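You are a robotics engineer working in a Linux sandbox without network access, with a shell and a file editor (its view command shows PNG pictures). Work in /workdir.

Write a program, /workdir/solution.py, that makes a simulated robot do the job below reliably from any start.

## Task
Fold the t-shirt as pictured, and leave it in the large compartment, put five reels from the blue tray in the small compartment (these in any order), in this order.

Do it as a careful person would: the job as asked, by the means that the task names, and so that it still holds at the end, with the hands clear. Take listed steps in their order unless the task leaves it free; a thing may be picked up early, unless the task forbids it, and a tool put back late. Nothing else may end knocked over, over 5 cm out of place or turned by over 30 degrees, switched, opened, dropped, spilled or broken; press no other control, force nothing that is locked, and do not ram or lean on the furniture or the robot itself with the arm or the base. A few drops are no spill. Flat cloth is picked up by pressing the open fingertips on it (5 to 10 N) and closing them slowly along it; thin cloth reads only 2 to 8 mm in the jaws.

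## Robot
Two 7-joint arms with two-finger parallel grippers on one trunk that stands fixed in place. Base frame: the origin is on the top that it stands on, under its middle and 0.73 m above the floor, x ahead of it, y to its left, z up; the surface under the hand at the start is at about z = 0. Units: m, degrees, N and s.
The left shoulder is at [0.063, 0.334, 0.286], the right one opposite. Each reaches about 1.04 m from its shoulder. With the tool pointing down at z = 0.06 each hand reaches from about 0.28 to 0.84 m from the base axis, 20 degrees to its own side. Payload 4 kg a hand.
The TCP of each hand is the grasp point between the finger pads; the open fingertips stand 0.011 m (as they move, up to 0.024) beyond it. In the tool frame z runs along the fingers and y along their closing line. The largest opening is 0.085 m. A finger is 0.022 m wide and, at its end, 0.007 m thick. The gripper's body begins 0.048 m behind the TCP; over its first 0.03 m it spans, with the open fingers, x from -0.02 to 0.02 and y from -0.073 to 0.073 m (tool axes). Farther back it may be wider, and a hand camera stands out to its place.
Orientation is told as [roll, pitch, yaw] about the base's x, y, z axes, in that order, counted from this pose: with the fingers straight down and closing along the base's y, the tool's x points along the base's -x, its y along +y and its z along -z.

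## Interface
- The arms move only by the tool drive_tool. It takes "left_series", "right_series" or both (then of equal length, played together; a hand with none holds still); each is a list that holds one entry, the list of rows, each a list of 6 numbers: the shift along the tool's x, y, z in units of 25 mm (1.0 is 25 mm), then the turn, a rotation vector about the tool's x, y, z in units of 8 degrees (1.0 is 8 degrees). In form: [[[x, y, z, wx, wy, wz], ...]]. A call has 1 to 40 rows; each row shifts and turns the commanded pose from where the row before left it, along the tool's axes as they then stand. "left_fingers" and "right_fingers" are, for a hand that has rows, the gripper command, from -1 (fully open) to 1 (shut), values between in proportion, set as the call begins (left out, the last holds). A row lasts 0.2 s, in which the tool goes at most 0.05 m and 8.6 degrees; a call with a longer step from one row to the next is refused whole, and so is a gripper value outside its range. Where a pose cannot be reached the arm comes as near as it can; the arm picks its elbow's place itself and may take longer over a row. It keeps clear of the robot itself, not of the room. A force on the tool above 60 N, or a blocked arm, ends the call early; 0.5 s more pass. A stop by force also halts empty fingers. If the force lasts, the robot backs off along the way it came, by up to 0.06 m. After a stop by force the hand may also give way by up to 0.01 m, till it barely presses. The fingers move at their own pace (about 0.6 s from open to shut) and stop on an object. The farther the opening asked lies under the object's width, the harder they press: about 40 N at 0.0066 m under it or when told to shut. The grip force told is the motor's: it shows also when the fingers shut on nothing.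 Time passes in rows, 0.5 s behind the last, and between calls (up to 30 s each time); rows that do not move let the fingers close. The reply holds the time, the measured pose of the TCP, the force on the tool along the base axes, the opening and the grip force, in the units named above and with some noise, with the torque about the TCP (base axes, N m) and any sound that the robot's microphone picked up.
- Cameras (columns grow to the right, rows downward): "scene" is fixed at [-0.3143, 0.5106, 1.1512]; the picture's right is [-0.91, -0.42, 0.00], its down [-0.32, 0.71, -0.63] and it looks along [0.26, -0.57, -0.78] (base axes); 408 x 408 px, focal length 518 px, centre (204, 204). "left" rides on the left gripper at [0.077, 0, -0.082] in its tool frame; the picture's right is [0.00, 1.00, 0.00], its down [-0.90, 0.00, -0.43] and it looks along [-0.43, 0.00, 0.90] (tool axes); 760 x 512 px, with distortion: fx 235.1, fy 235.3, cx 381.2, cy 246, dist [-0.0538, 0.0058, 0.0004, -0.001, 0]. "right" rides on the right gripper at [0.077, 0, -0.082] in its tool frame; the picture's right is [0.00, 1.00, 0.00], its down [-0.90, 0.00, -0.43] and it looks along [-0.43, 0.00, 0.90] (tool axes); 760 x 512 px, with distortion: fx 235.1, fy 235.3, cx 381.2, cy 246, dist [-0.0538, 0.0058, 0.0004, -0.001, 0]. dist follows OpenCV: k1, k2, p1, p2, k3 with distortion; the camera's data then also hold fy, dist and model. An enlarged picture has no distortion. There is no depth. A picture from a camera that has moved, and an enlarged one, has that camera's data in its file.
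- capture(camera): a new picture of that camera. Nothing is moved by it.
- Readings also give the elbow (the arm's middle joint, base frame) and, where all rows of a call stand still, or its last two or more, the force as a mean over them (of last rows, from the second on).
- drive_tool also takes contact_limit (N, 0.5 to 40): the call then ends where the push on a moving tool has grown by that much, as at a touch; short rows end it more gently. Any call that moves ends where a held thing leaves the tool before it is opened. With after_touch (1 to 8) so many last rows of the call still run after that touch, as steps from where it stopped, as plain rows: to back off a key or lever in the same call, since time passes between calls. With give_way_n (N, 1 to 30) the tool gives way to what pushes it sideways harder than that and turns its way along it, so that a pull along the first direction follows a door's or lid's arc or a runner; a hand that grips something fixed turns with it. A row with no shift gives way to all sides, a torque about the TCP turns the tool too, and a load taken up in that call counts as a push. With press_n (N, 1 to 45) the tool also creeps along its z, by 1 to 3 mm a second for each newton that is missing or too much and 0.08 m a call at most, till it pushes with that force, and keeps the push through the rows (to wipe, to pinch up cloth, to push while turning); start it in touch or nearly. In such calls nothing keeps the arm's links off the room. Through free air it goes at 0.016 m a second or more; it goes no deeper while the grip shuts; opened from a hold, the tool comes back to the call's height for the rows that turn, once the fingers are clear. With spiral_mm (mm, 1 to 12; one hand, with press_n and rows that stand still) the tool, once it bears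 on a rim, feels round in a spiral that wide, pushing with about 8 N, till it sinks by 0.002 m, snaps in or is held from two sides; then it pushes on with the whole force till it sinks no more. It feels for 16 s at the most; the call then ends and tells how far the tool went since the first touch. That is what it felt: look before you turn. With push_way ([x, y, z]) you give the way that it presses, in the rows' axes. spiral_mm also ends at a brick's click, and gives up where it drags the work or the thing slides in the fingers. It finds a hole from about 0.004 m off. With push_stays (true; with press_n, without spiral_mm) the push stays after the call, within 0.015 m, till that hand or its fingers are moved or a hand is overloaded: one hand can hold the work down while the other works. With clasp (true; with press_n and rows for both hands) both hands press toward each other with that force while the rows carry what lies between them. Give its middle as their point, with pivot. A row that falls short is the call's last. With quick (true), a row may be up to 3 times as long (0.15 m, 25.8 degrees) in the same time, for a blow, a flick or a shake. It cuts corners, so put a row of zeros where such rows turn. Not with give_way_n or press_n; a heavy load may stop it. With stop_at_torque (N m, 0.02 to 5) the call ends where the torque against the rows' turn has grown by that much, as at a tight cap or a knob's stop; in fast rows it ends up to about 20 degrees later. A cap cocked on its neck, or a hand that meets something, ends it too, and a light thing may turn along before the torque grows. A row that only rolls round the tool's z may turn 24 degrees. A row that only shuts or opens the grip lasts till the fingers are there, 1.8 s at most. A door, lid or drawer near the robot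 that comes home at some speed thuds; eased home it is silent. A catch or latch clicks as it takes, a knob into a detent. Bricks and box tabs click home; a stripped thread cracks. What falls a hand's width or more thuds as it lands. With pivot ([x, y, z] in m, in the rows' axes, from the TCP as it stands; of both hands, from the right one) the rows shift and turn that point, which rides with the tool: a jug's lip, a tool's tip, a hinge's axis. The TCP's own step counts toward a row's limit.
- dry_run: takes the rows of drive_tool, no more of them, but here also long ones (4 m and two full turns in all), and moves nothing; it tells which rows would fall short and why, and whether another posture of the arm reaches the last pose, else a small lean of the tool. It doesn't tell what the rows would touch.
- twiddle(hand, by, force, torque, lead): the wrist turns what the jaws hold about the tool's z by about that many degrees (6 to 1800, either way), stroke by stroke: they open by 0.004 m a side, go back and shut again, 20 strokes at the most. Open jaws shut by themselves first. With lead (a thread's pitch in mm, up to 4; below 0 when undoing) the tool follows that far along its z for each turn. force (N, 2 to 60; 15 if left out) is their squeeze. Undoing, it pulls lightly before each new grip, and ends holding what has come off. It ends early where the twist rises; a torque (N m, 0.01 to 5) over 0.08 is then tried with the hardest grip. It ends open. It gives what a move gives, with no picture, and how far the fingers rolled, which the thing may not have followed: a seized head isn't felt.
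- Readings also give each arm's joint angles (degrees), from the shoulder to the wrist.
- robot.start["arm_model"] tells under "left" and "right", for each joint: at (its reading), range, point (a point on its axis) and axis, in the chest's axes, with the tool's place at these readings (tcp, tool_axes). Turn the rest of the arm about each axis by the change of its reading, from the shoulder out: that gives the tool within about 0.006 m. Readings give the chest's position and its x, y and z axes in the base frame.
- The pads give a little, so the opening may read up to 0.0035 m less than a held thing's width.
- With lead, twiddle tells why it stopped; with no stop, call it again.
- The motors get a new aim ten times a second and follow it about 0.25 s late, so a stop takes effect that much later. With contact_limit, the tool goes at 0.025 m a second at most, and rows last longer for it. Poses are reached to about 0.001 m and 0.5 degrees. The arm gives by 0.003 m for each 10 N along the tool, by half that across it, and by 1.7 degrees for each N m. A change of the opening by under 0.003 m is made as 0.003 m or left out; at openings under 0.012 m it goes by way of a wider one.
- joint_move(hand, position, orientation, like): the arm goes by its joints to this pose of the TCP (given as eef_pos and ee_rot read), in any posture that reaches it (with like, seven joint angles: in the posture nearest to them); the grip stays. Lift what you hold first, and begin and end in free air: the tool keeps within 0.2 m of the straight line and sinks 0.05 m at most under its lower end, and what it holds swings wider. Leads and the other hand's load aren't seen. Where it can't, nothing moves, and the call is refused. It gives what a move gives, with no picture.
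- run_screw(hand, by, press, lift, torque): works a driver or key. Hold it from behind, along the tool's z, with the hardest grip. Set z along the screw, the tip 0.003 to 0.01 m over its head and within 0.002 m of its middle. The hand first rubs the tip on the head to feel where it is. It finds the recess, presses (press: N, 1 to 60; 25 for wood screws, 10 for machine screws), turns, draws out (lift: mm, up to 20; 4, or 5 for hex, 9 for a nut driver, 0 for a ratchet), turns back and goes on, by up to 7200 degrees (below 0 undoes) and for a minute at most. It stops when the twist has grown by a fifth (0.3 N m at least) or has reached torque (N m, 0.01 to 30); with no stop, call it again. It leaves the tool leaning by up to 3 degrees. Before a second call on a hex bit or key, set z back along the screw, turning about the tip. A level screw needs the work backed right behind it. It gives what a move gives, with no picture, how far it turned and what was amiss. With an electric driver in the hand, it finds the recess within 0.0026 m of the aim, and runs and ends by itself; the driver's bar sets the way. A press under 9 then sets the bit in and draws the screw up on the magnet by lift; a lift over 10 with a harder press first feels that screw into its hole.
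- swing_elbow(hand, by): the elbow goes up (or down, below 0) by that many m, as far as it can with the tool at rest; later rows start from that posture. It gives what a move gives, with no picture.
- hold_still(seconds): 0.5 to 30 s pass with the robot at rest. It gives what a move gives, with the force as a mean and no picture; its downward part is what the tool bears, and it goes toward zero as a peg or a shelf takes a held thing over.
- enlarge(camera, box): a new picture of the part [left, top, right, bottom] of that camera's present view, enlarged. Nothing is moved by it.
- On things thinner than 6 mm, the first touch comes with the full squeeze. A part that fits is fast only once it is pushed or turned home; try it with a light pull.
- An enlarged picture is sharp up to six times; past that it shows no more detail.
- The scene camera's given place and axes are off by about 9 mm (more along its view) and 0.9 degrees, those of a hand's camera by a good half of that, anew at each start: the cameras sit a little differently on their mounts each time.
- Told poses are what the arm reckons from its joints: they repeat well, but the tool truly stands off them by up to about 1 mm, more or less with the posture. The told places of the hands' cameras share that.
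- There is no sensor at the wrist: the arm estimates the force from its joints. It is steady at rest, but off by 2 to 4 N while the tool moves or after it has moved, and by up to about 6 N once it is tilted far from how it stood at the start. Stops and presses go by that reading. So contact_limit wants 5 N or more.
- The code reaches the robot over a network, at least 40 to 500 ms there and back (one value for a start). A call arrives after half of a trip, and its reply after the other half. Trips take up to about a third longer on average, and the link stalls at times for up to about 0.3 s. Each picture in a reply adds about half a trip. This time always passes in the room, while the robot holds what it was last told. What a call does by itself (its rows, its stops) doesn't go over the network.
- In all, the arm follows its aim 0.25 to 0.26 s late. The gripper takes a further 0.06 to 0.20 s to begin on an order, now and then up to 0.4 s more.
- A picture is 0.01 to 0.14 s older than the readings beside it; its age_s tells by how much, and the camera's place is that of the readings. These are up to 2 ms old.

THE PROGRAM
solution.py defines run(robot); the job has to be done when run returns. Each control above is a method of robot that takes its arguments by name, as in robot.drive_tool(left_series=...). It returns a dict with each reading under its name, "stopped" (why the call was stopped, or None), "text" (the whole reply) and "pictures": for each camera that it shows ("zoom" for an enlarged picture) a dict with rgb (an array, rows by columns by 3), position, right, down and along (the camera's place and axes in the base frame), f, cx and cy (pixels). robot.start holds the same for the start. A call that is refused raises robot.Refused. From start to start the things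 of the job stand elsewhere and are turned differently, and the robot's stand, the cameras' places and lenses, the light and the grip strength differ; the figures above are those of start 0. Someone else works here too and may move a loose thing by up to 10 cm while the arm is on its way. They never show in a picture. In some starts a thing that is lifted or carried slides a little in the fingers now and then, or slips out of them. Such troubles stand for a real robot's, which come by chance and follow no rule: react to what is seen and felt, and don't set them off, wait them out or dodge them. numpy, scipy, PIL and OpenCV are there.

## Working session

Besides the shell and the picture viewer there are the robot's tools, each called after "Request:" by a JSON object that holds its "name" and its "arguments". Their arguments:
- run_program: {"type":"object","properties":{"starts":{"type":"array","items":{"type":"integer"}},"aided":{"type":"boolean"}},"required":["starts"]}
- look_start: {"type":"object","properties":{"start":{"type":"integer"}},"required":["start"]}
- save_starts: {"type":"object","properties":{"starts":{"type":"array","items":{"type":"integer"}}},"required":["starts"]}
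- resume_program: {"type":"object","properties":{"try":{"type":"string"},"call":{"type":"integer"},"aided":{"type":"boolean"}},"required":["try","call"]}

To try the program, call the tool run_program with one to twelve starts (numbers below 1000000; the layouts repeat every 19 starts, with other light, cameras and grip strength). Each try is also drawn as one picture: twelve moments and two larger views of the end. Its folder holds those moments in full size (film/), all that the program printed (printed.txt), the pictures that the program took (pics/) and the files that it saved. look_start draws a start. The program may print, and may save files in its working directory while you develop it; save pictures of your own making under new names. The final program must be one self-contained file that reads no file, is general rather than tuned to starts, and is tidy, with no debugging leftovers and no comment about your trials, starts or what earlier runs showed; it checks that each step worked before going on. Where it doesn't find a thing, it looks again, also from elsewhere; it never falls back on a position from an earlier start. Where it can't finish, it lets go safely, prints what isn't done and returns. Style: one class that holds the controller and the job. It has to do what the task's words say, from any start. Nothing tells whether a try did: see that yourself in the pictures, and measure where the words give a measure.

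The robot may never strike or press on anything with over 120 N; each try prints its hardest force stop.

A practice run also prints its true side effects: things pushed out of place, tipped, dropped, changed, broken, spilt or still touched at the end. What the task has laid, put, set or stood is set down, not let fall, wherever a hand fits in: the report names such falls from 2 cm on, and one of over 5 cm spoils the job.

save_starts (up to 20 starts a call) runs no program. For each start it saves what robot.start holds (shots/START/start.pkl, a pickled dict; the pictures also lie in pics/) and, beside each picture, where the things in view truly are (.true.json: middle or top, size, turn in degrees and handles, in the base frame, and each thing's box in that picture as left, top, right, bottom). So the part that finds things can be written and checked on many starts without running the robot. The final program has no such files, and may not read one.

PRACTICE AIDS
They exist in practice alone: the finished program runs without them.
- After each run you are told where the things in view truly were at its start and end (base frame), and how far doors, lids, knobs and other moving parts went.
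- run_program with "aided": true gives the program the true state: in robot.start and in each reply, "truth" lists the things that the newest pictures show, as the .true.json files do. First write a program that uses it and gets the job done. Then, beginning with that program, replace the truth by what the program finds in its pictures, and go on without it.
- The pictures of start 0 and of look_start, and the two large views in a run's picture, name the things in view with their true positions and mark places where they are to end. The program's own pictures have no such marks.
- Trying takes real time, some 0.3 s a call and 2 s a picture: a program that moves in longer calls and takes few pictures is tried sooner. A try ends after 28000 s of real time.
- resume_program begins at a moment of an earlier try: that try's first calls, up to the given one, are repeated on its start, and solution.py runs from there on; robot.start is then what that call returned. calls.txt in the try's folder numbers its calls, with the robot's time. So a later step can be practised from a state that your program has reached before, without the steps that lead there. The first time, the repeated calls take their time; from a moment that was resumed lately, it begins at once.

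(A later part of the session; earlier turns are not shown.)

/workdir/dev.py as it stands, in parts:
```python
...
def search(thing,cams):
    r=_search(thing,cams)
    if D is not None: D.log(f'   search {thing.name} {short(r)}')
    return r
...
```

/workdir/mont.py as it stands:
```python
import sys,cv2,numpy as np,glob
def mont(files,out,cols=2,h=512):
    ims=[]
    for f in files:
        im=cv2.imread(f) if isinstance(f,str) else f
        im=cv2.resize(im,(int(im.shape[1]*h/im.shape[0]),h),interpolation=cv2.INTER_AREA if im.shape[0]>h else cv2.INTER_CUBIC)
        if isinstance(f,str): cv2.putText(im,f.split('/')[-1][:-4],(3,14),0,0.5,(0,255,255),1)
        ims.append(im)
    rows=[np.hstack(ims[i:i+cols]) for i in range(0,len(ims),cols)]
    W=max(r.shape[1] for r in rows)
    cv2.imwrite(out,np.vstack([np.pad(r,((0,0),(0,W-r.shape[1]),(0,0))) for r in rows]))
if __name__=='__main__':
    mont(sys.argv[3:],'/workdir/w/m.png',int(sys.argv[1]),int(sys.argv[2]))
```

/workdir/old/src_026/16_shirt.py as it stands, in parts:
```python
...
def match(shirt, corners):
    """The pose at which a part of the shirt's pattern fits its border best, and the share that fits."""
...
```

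View /workdir/w/m.png

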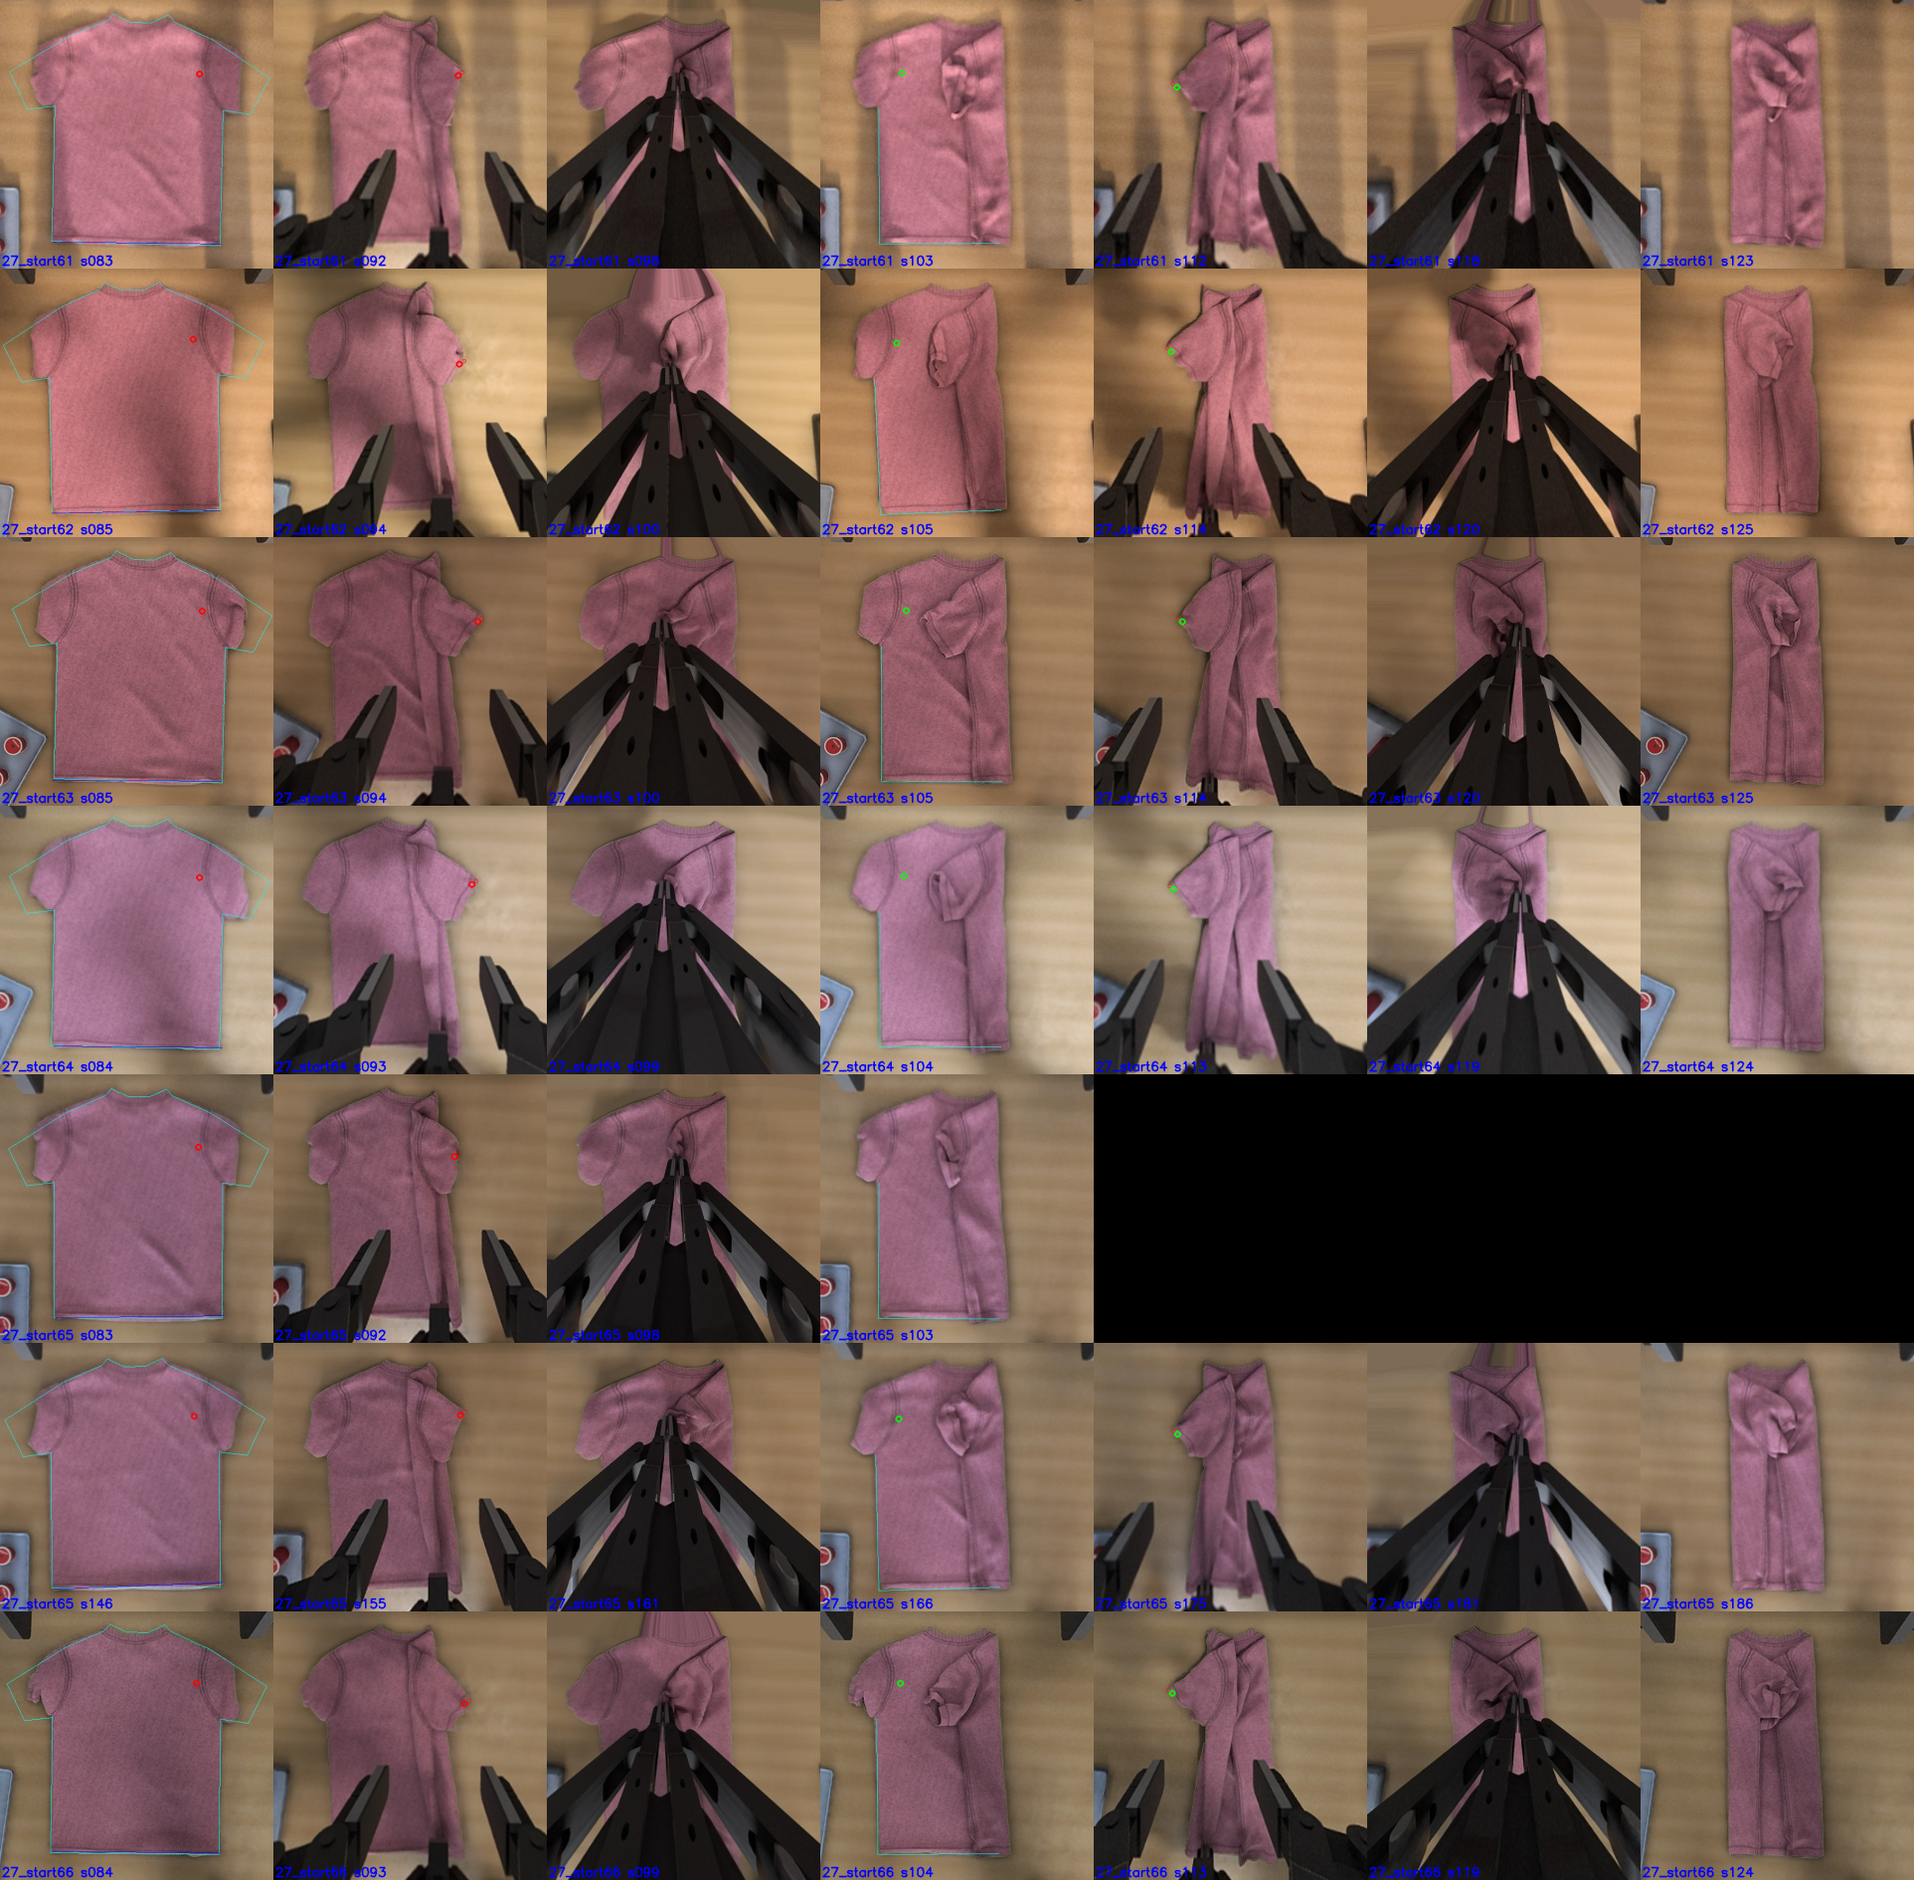

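```bash
cd /workdir; cat > packs.py <<'E'
import sys,glob,re,cv2,numpy as np
from mont import mont
pats,cols,h=sys.argv[1].split(','),int(sys.argv[2]),int(sys.argv[3]); ims=[]
for pat in pats:
  for R in sorted(glob.glob('/workdir/runs/'+pat)):
    L=open(R+'/log.txt').read().split('\n'); last=None
    for l in L:
        if l.startswith('   shirt s'): last=l.split()[1]; mid=eval(re.search(r'mid(\S+)',l)[1])
        if re.match(r'<+ (fold_hem pose|inspect )',l):
            im=cv2.imread(R+'/'+last); r,c=650-mid[0],420-mid[1]-170; im=cv2.copyMakeBorder(im,150,150,150,150,0)[r+10:r+290,c+25:c+275]
            im=cv2.resize(im,None,fx=2,fy=2,interpolation=cv2.INTER_CUBIC); cv2.putText(im,f"{R.split('start')[1]} {last[:4]}",(3,550),0,0.8,(255,0,0),2); ims.append(im)
mont(ims,'/workdir/w/m.png',cols,h)
E
python packs.py '027*' 6 360
```

```text
(no output)
```

View /workdir/w/m.png

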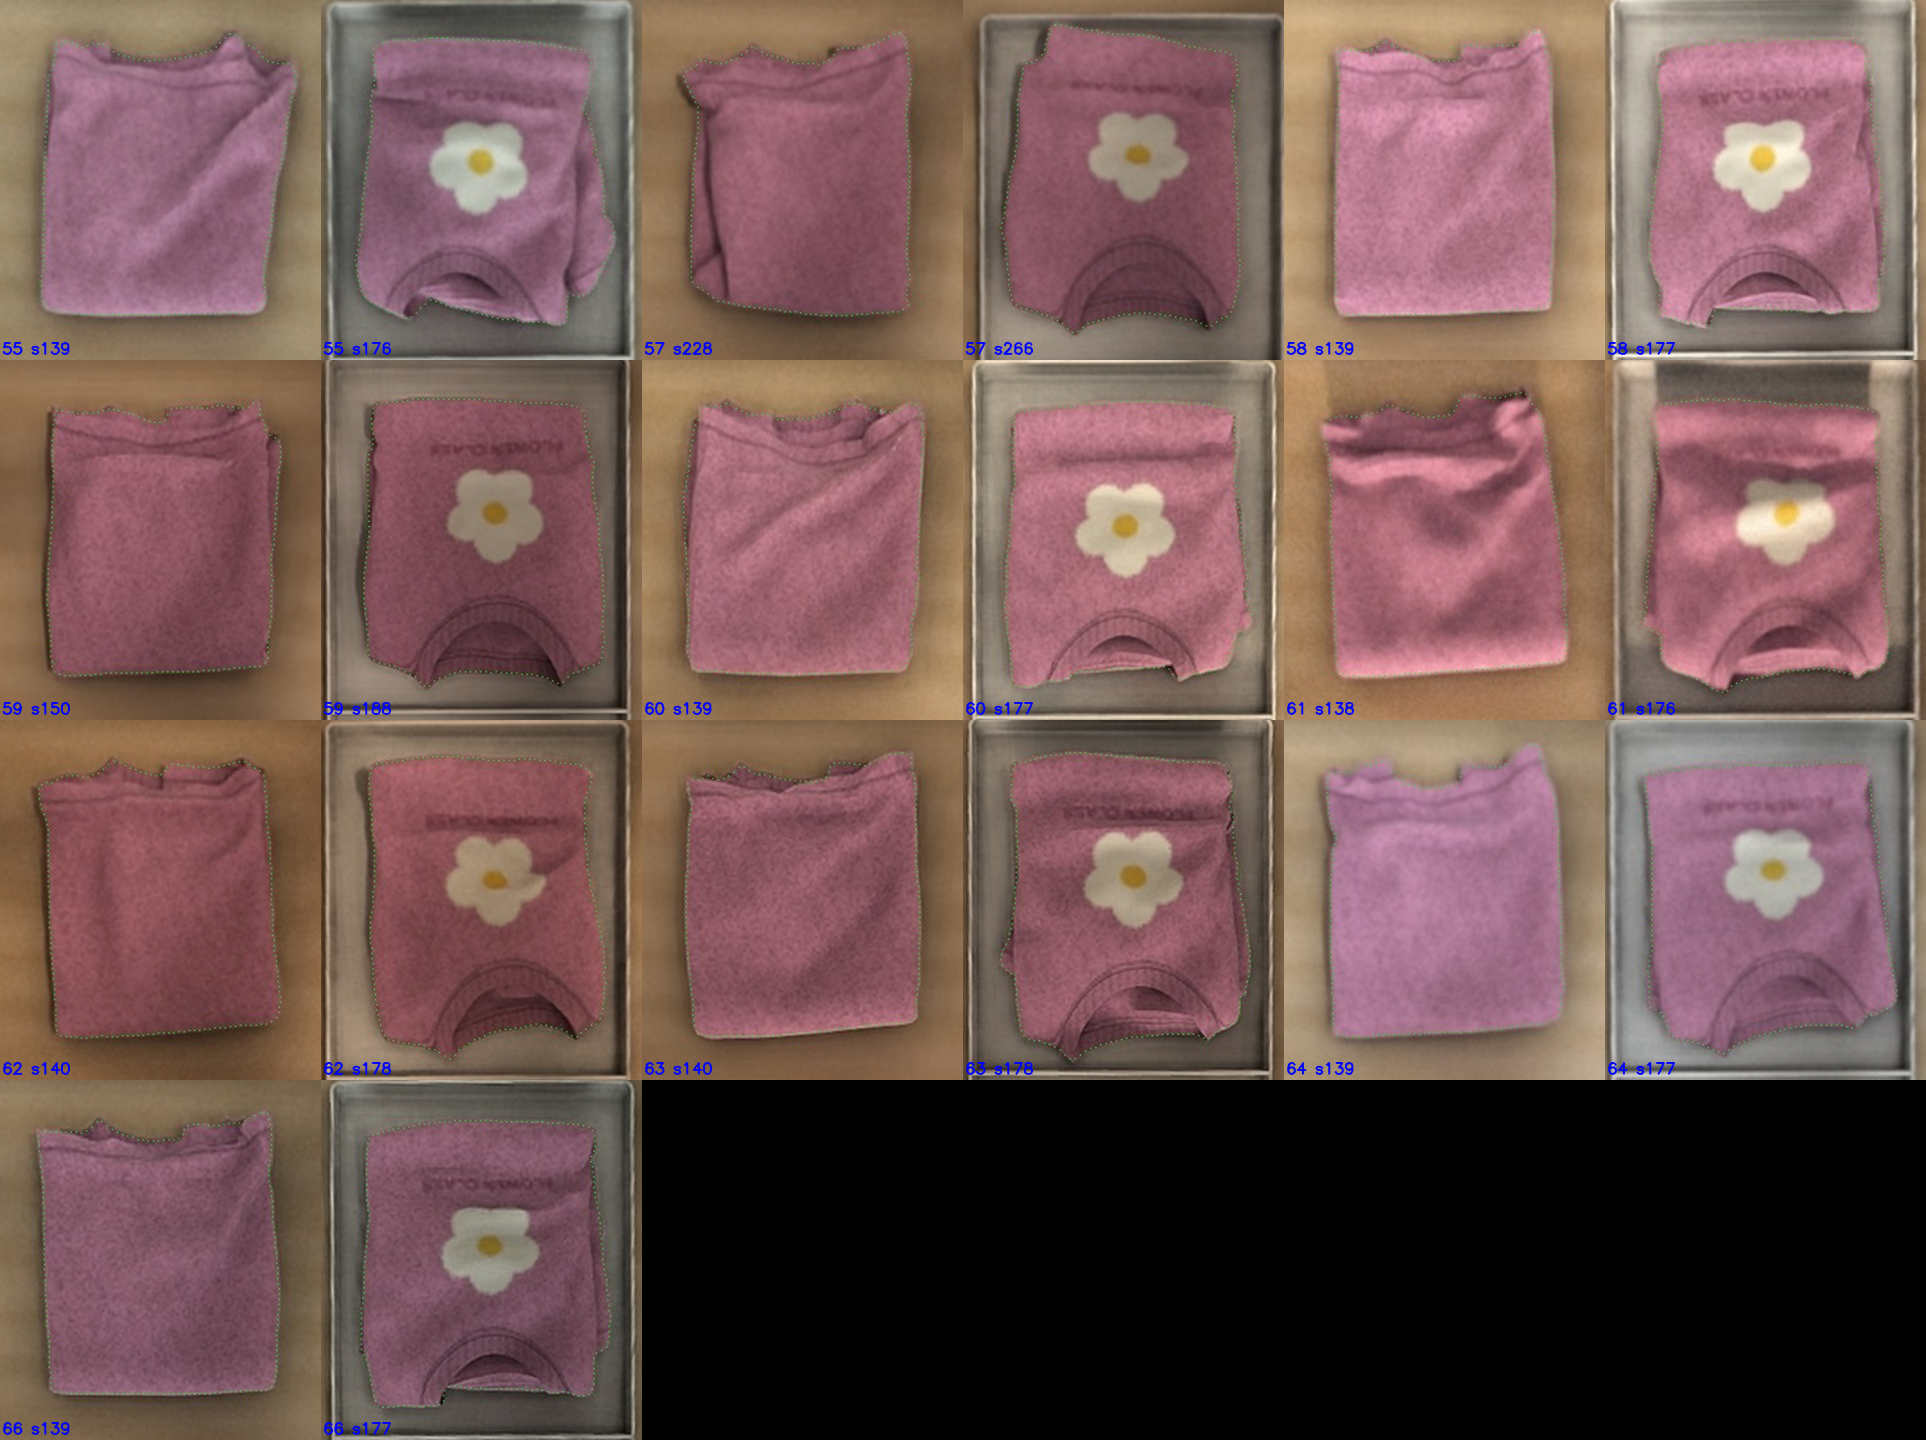

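```bash
cd /workdir; cat t_h.py; for R in runs/027*; do echo $R $(awk '/^> (fold_sides|fold_hem|turn_into_tray|inspect)|^>> fold_side /{printf "| %s:",$2} /S top/{printf " %s",$3}' $R/log.txt | sed 's/^[^|]*|/|/'); done; python t_h.py '027*'
```

```text
import sys,re,glob
from dev import *
from mont import mont
def hp(v):
    g=v.rgb.astype(np.float32).mean(-1); g=cv2.GaussianBlur(g,(0,0),1.2); return g-cv2.GaussianBlur(g,(0,0),6)
ims=[]
for R in sorted(glob.glob('/workdir/runs/'+sys.argv[1])):
    run=R.split('/')[-1]; L=open(R+'/log.txt').read().split('\n')
    for i,l in enumerate(L):
        if not re.match(r'>+ inspect ',l): continue
        na=[int(k.split()[0][1:]) for k in L[i:] if 'enlarge' in k][0]; nb=[int(k.split()[0][1:]) for k in L[:i] if 'capture' in k][-1]
        a,b=pic_of(run,na),pic_of(run,nb); area=(0.26,0.55,-0.28,-0.03); zs=np.arange(0,0.06,0.001); sc=[]
        for z in zs:
            A,B=hp(top_view(a,area,z)),hp(top_view(b,area,z)); f=lambda x:cv2.GaussianBlur(x,(0,0),8)
            sc.append(f(A*B)/np.sqrt(f(A*A)*f(B*B)+1e-3))
        sc=np.array(sc); h=zs[sc.argmax(0)]*1000; conf=sc.max(0); v=top_view(a,area,0.025)
        sh=dev_sh=shirt_in(a,0.02); m=sample(sh.view,sh.mask,v.xy)>0.5
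        col=cv2.applyColorMap((h*255/60).astype(np.uint8),cv2.COLORMAP_JET); col[conf<0.25]=0; col[~m]//=3
        ok=m&(conf>0.25); print(run,na,'height pct 10/50/90/98',np.percentile(h[ok],[10,50,90,98]),'valid',round(ok.sum()/m.sum(),2))
        ims+=[np.vstack([v.rgb[...,::-1],col])]
mont(ims,'w/m.png',8,700)
runs/027_start55 | fold_sides:| fold_side: 30 29 41 36 36 36 36 36 35 22 31 27 29| fold_side: 29 29 36 34 35 34 36 29 49 48 48 46| fold_hem: 46 47 200 42 43 97 40| turn_into_tray: 39 37 270 271 47 45 43 43 43 43| inspect:
runs/027_start56 | fold_sides:| fold_side: 32 30 48 46 47 47 47 47 29 31 31 31 29| fold_side: 29 29 37 37 38 38 37 25 44 44 46 44 43 44 564 93 93 93 93 93 94 38 32 32 32 31 43 29 29 29 29 29 190 32 30 30
runs/027_start57 | fold_sides:| fold_side: 32 31 41 35 35 35 31 36 36 31| fold_side: 31 30 52 50 50 50 51 32 41 43 42| fold_hem: 42 42 206 206 47 47 49| turn_into_tray: 49 46 270 272 49 47 45 45 45| inspect:
runs/027_start58 | fold_sides:| fold_side: 26 25 41 30 30 30 30 29 30 27 24| fold_side: 24 24 46 47 46 47 44 28 40 38 34| fold_hem: 34 37 206 38 38 36 36| turn_into_tray: 36 36 266 270 45 47 43 43 43 43| inspect:
runs/027_start59 | fold_sides:| fold_side: 33 32 44 43 44 43 24 29 30 28 30| fold_side: 30 30 51 47 46 47 48 30 45 43 40| fold_hem: 40 40 205 44 44 41| turn_into_tray: 36 35 270 273 49 48 46 46 46 46| inspect:
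runs/027_start60 | fold_sides:| fold_side: 29 27 43 43 43 43 28 30 29 29| fold_side: 29 31 37 32 33 32 32 29 41 40 41| fold_hem: 41 41 205 205 45 39 95 43| turn_into_tray: 43 40 268 273 48 46 44 44 45 45 45| inspect:
runs/027_start61 | fold_sides:| fold_side: 22 22 36 35 33 33 31 31 27 40 37 35| fold_side: 34 41 35 34 34 35 26 39 39 39| fold_hem: 39 38 207 207 45 41 38| turn_into_tray: 37 269 271 48 46 43 42 42 42| inspect:
runs/027_start62 | fold_sides:| fold_side: 32 31 47 47 49 30 30 33 30| fold_side: 30 31 36 33 33 33 33 35 37 29 47 48 43| fold_hem: 43 42 201 45 43 40| turn_into_tray: 39 269 271 48 49 50 50 50| inspect:
runs/027_start63 | fold_sides:| fold_side: 30 29 35 30 30 31 25 29 30 29| fold_side: 29 25 34 34 34 35 39 25 42 42 41 41| fold_hem: 41 41 205 43 40 39| turn_into_tray: 37 38 270 272 47 45 42 42 42 42| inspect:
runs/027_start64 | fold_sides:| fold_side: 30 31 44 41 40 40 37 30 30 30 30 32| fold_side: 32 33 38 36 36 36 36 30 43 43 39 39| fold_hem: 39 38 205 40 48 39| turn_into_tray: 38 39 268 272 46 46 40 40 40 40| inspect:
runs/027_start65 | fold_sides:| fold_side: 29 27 39 35 34 34 34 35 27 33 33 35 43 41 40 42 558 86 86 86 86 86 35 37 36 36 33 38 32 30 193 33 29 29| fold_sides:| fold_side: 27 24 41 35 36 38 45 24 30 30 32 31| fold_side: 31 31 40 37 37 37 38 26 48 48 48 47
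runs/027_start66 | fold_sides:| fold_side: 36 35 36 36 36 36 42 42 45 36| fold_side: 36 35 36 37 38 38 38 38 26 37 36 37| fold_hem: 36 36 207 44 45 38| turn_into_tray: 37 37 267 271 47 46 45 45 45 45| inspect:
027_start55 176 height pct 10/50/90/98 [25. 33. 39. 41.] valid 0.98
027_start57 266 height pct 10/50/90/98 [17. 32. 42. 45.] valid 0.95
027_start58 177 height pct 10/50/90/98 [27. 34. 41. 51.] valid 0.98
027_start59 188 height pct 10/50/90/98 [ 7. 31. 49. 56.] valid 0.97
027_start60 177 height pct 10/50/90/98 [23. 32. 37. 42.] valid 0.99
027_start61 176 height pct 10/50/90/98 [21. 32. 42. 53.] valid 0.99
027_start62 178 height pct 10/50/90/98 [ 7. 33. 47. 52.] valid 0.97
027_start63 178 height pct 10/50/90/98 [21. 34. 39. 51.] valid 0.97
027_start64 177 height pct 10/50/90/98 [19. 32. 45. 58.] valid 0.97
027_start66 177 height pct 10/50/90/98 [23. 31. 38. 42.] valid 0.98
```

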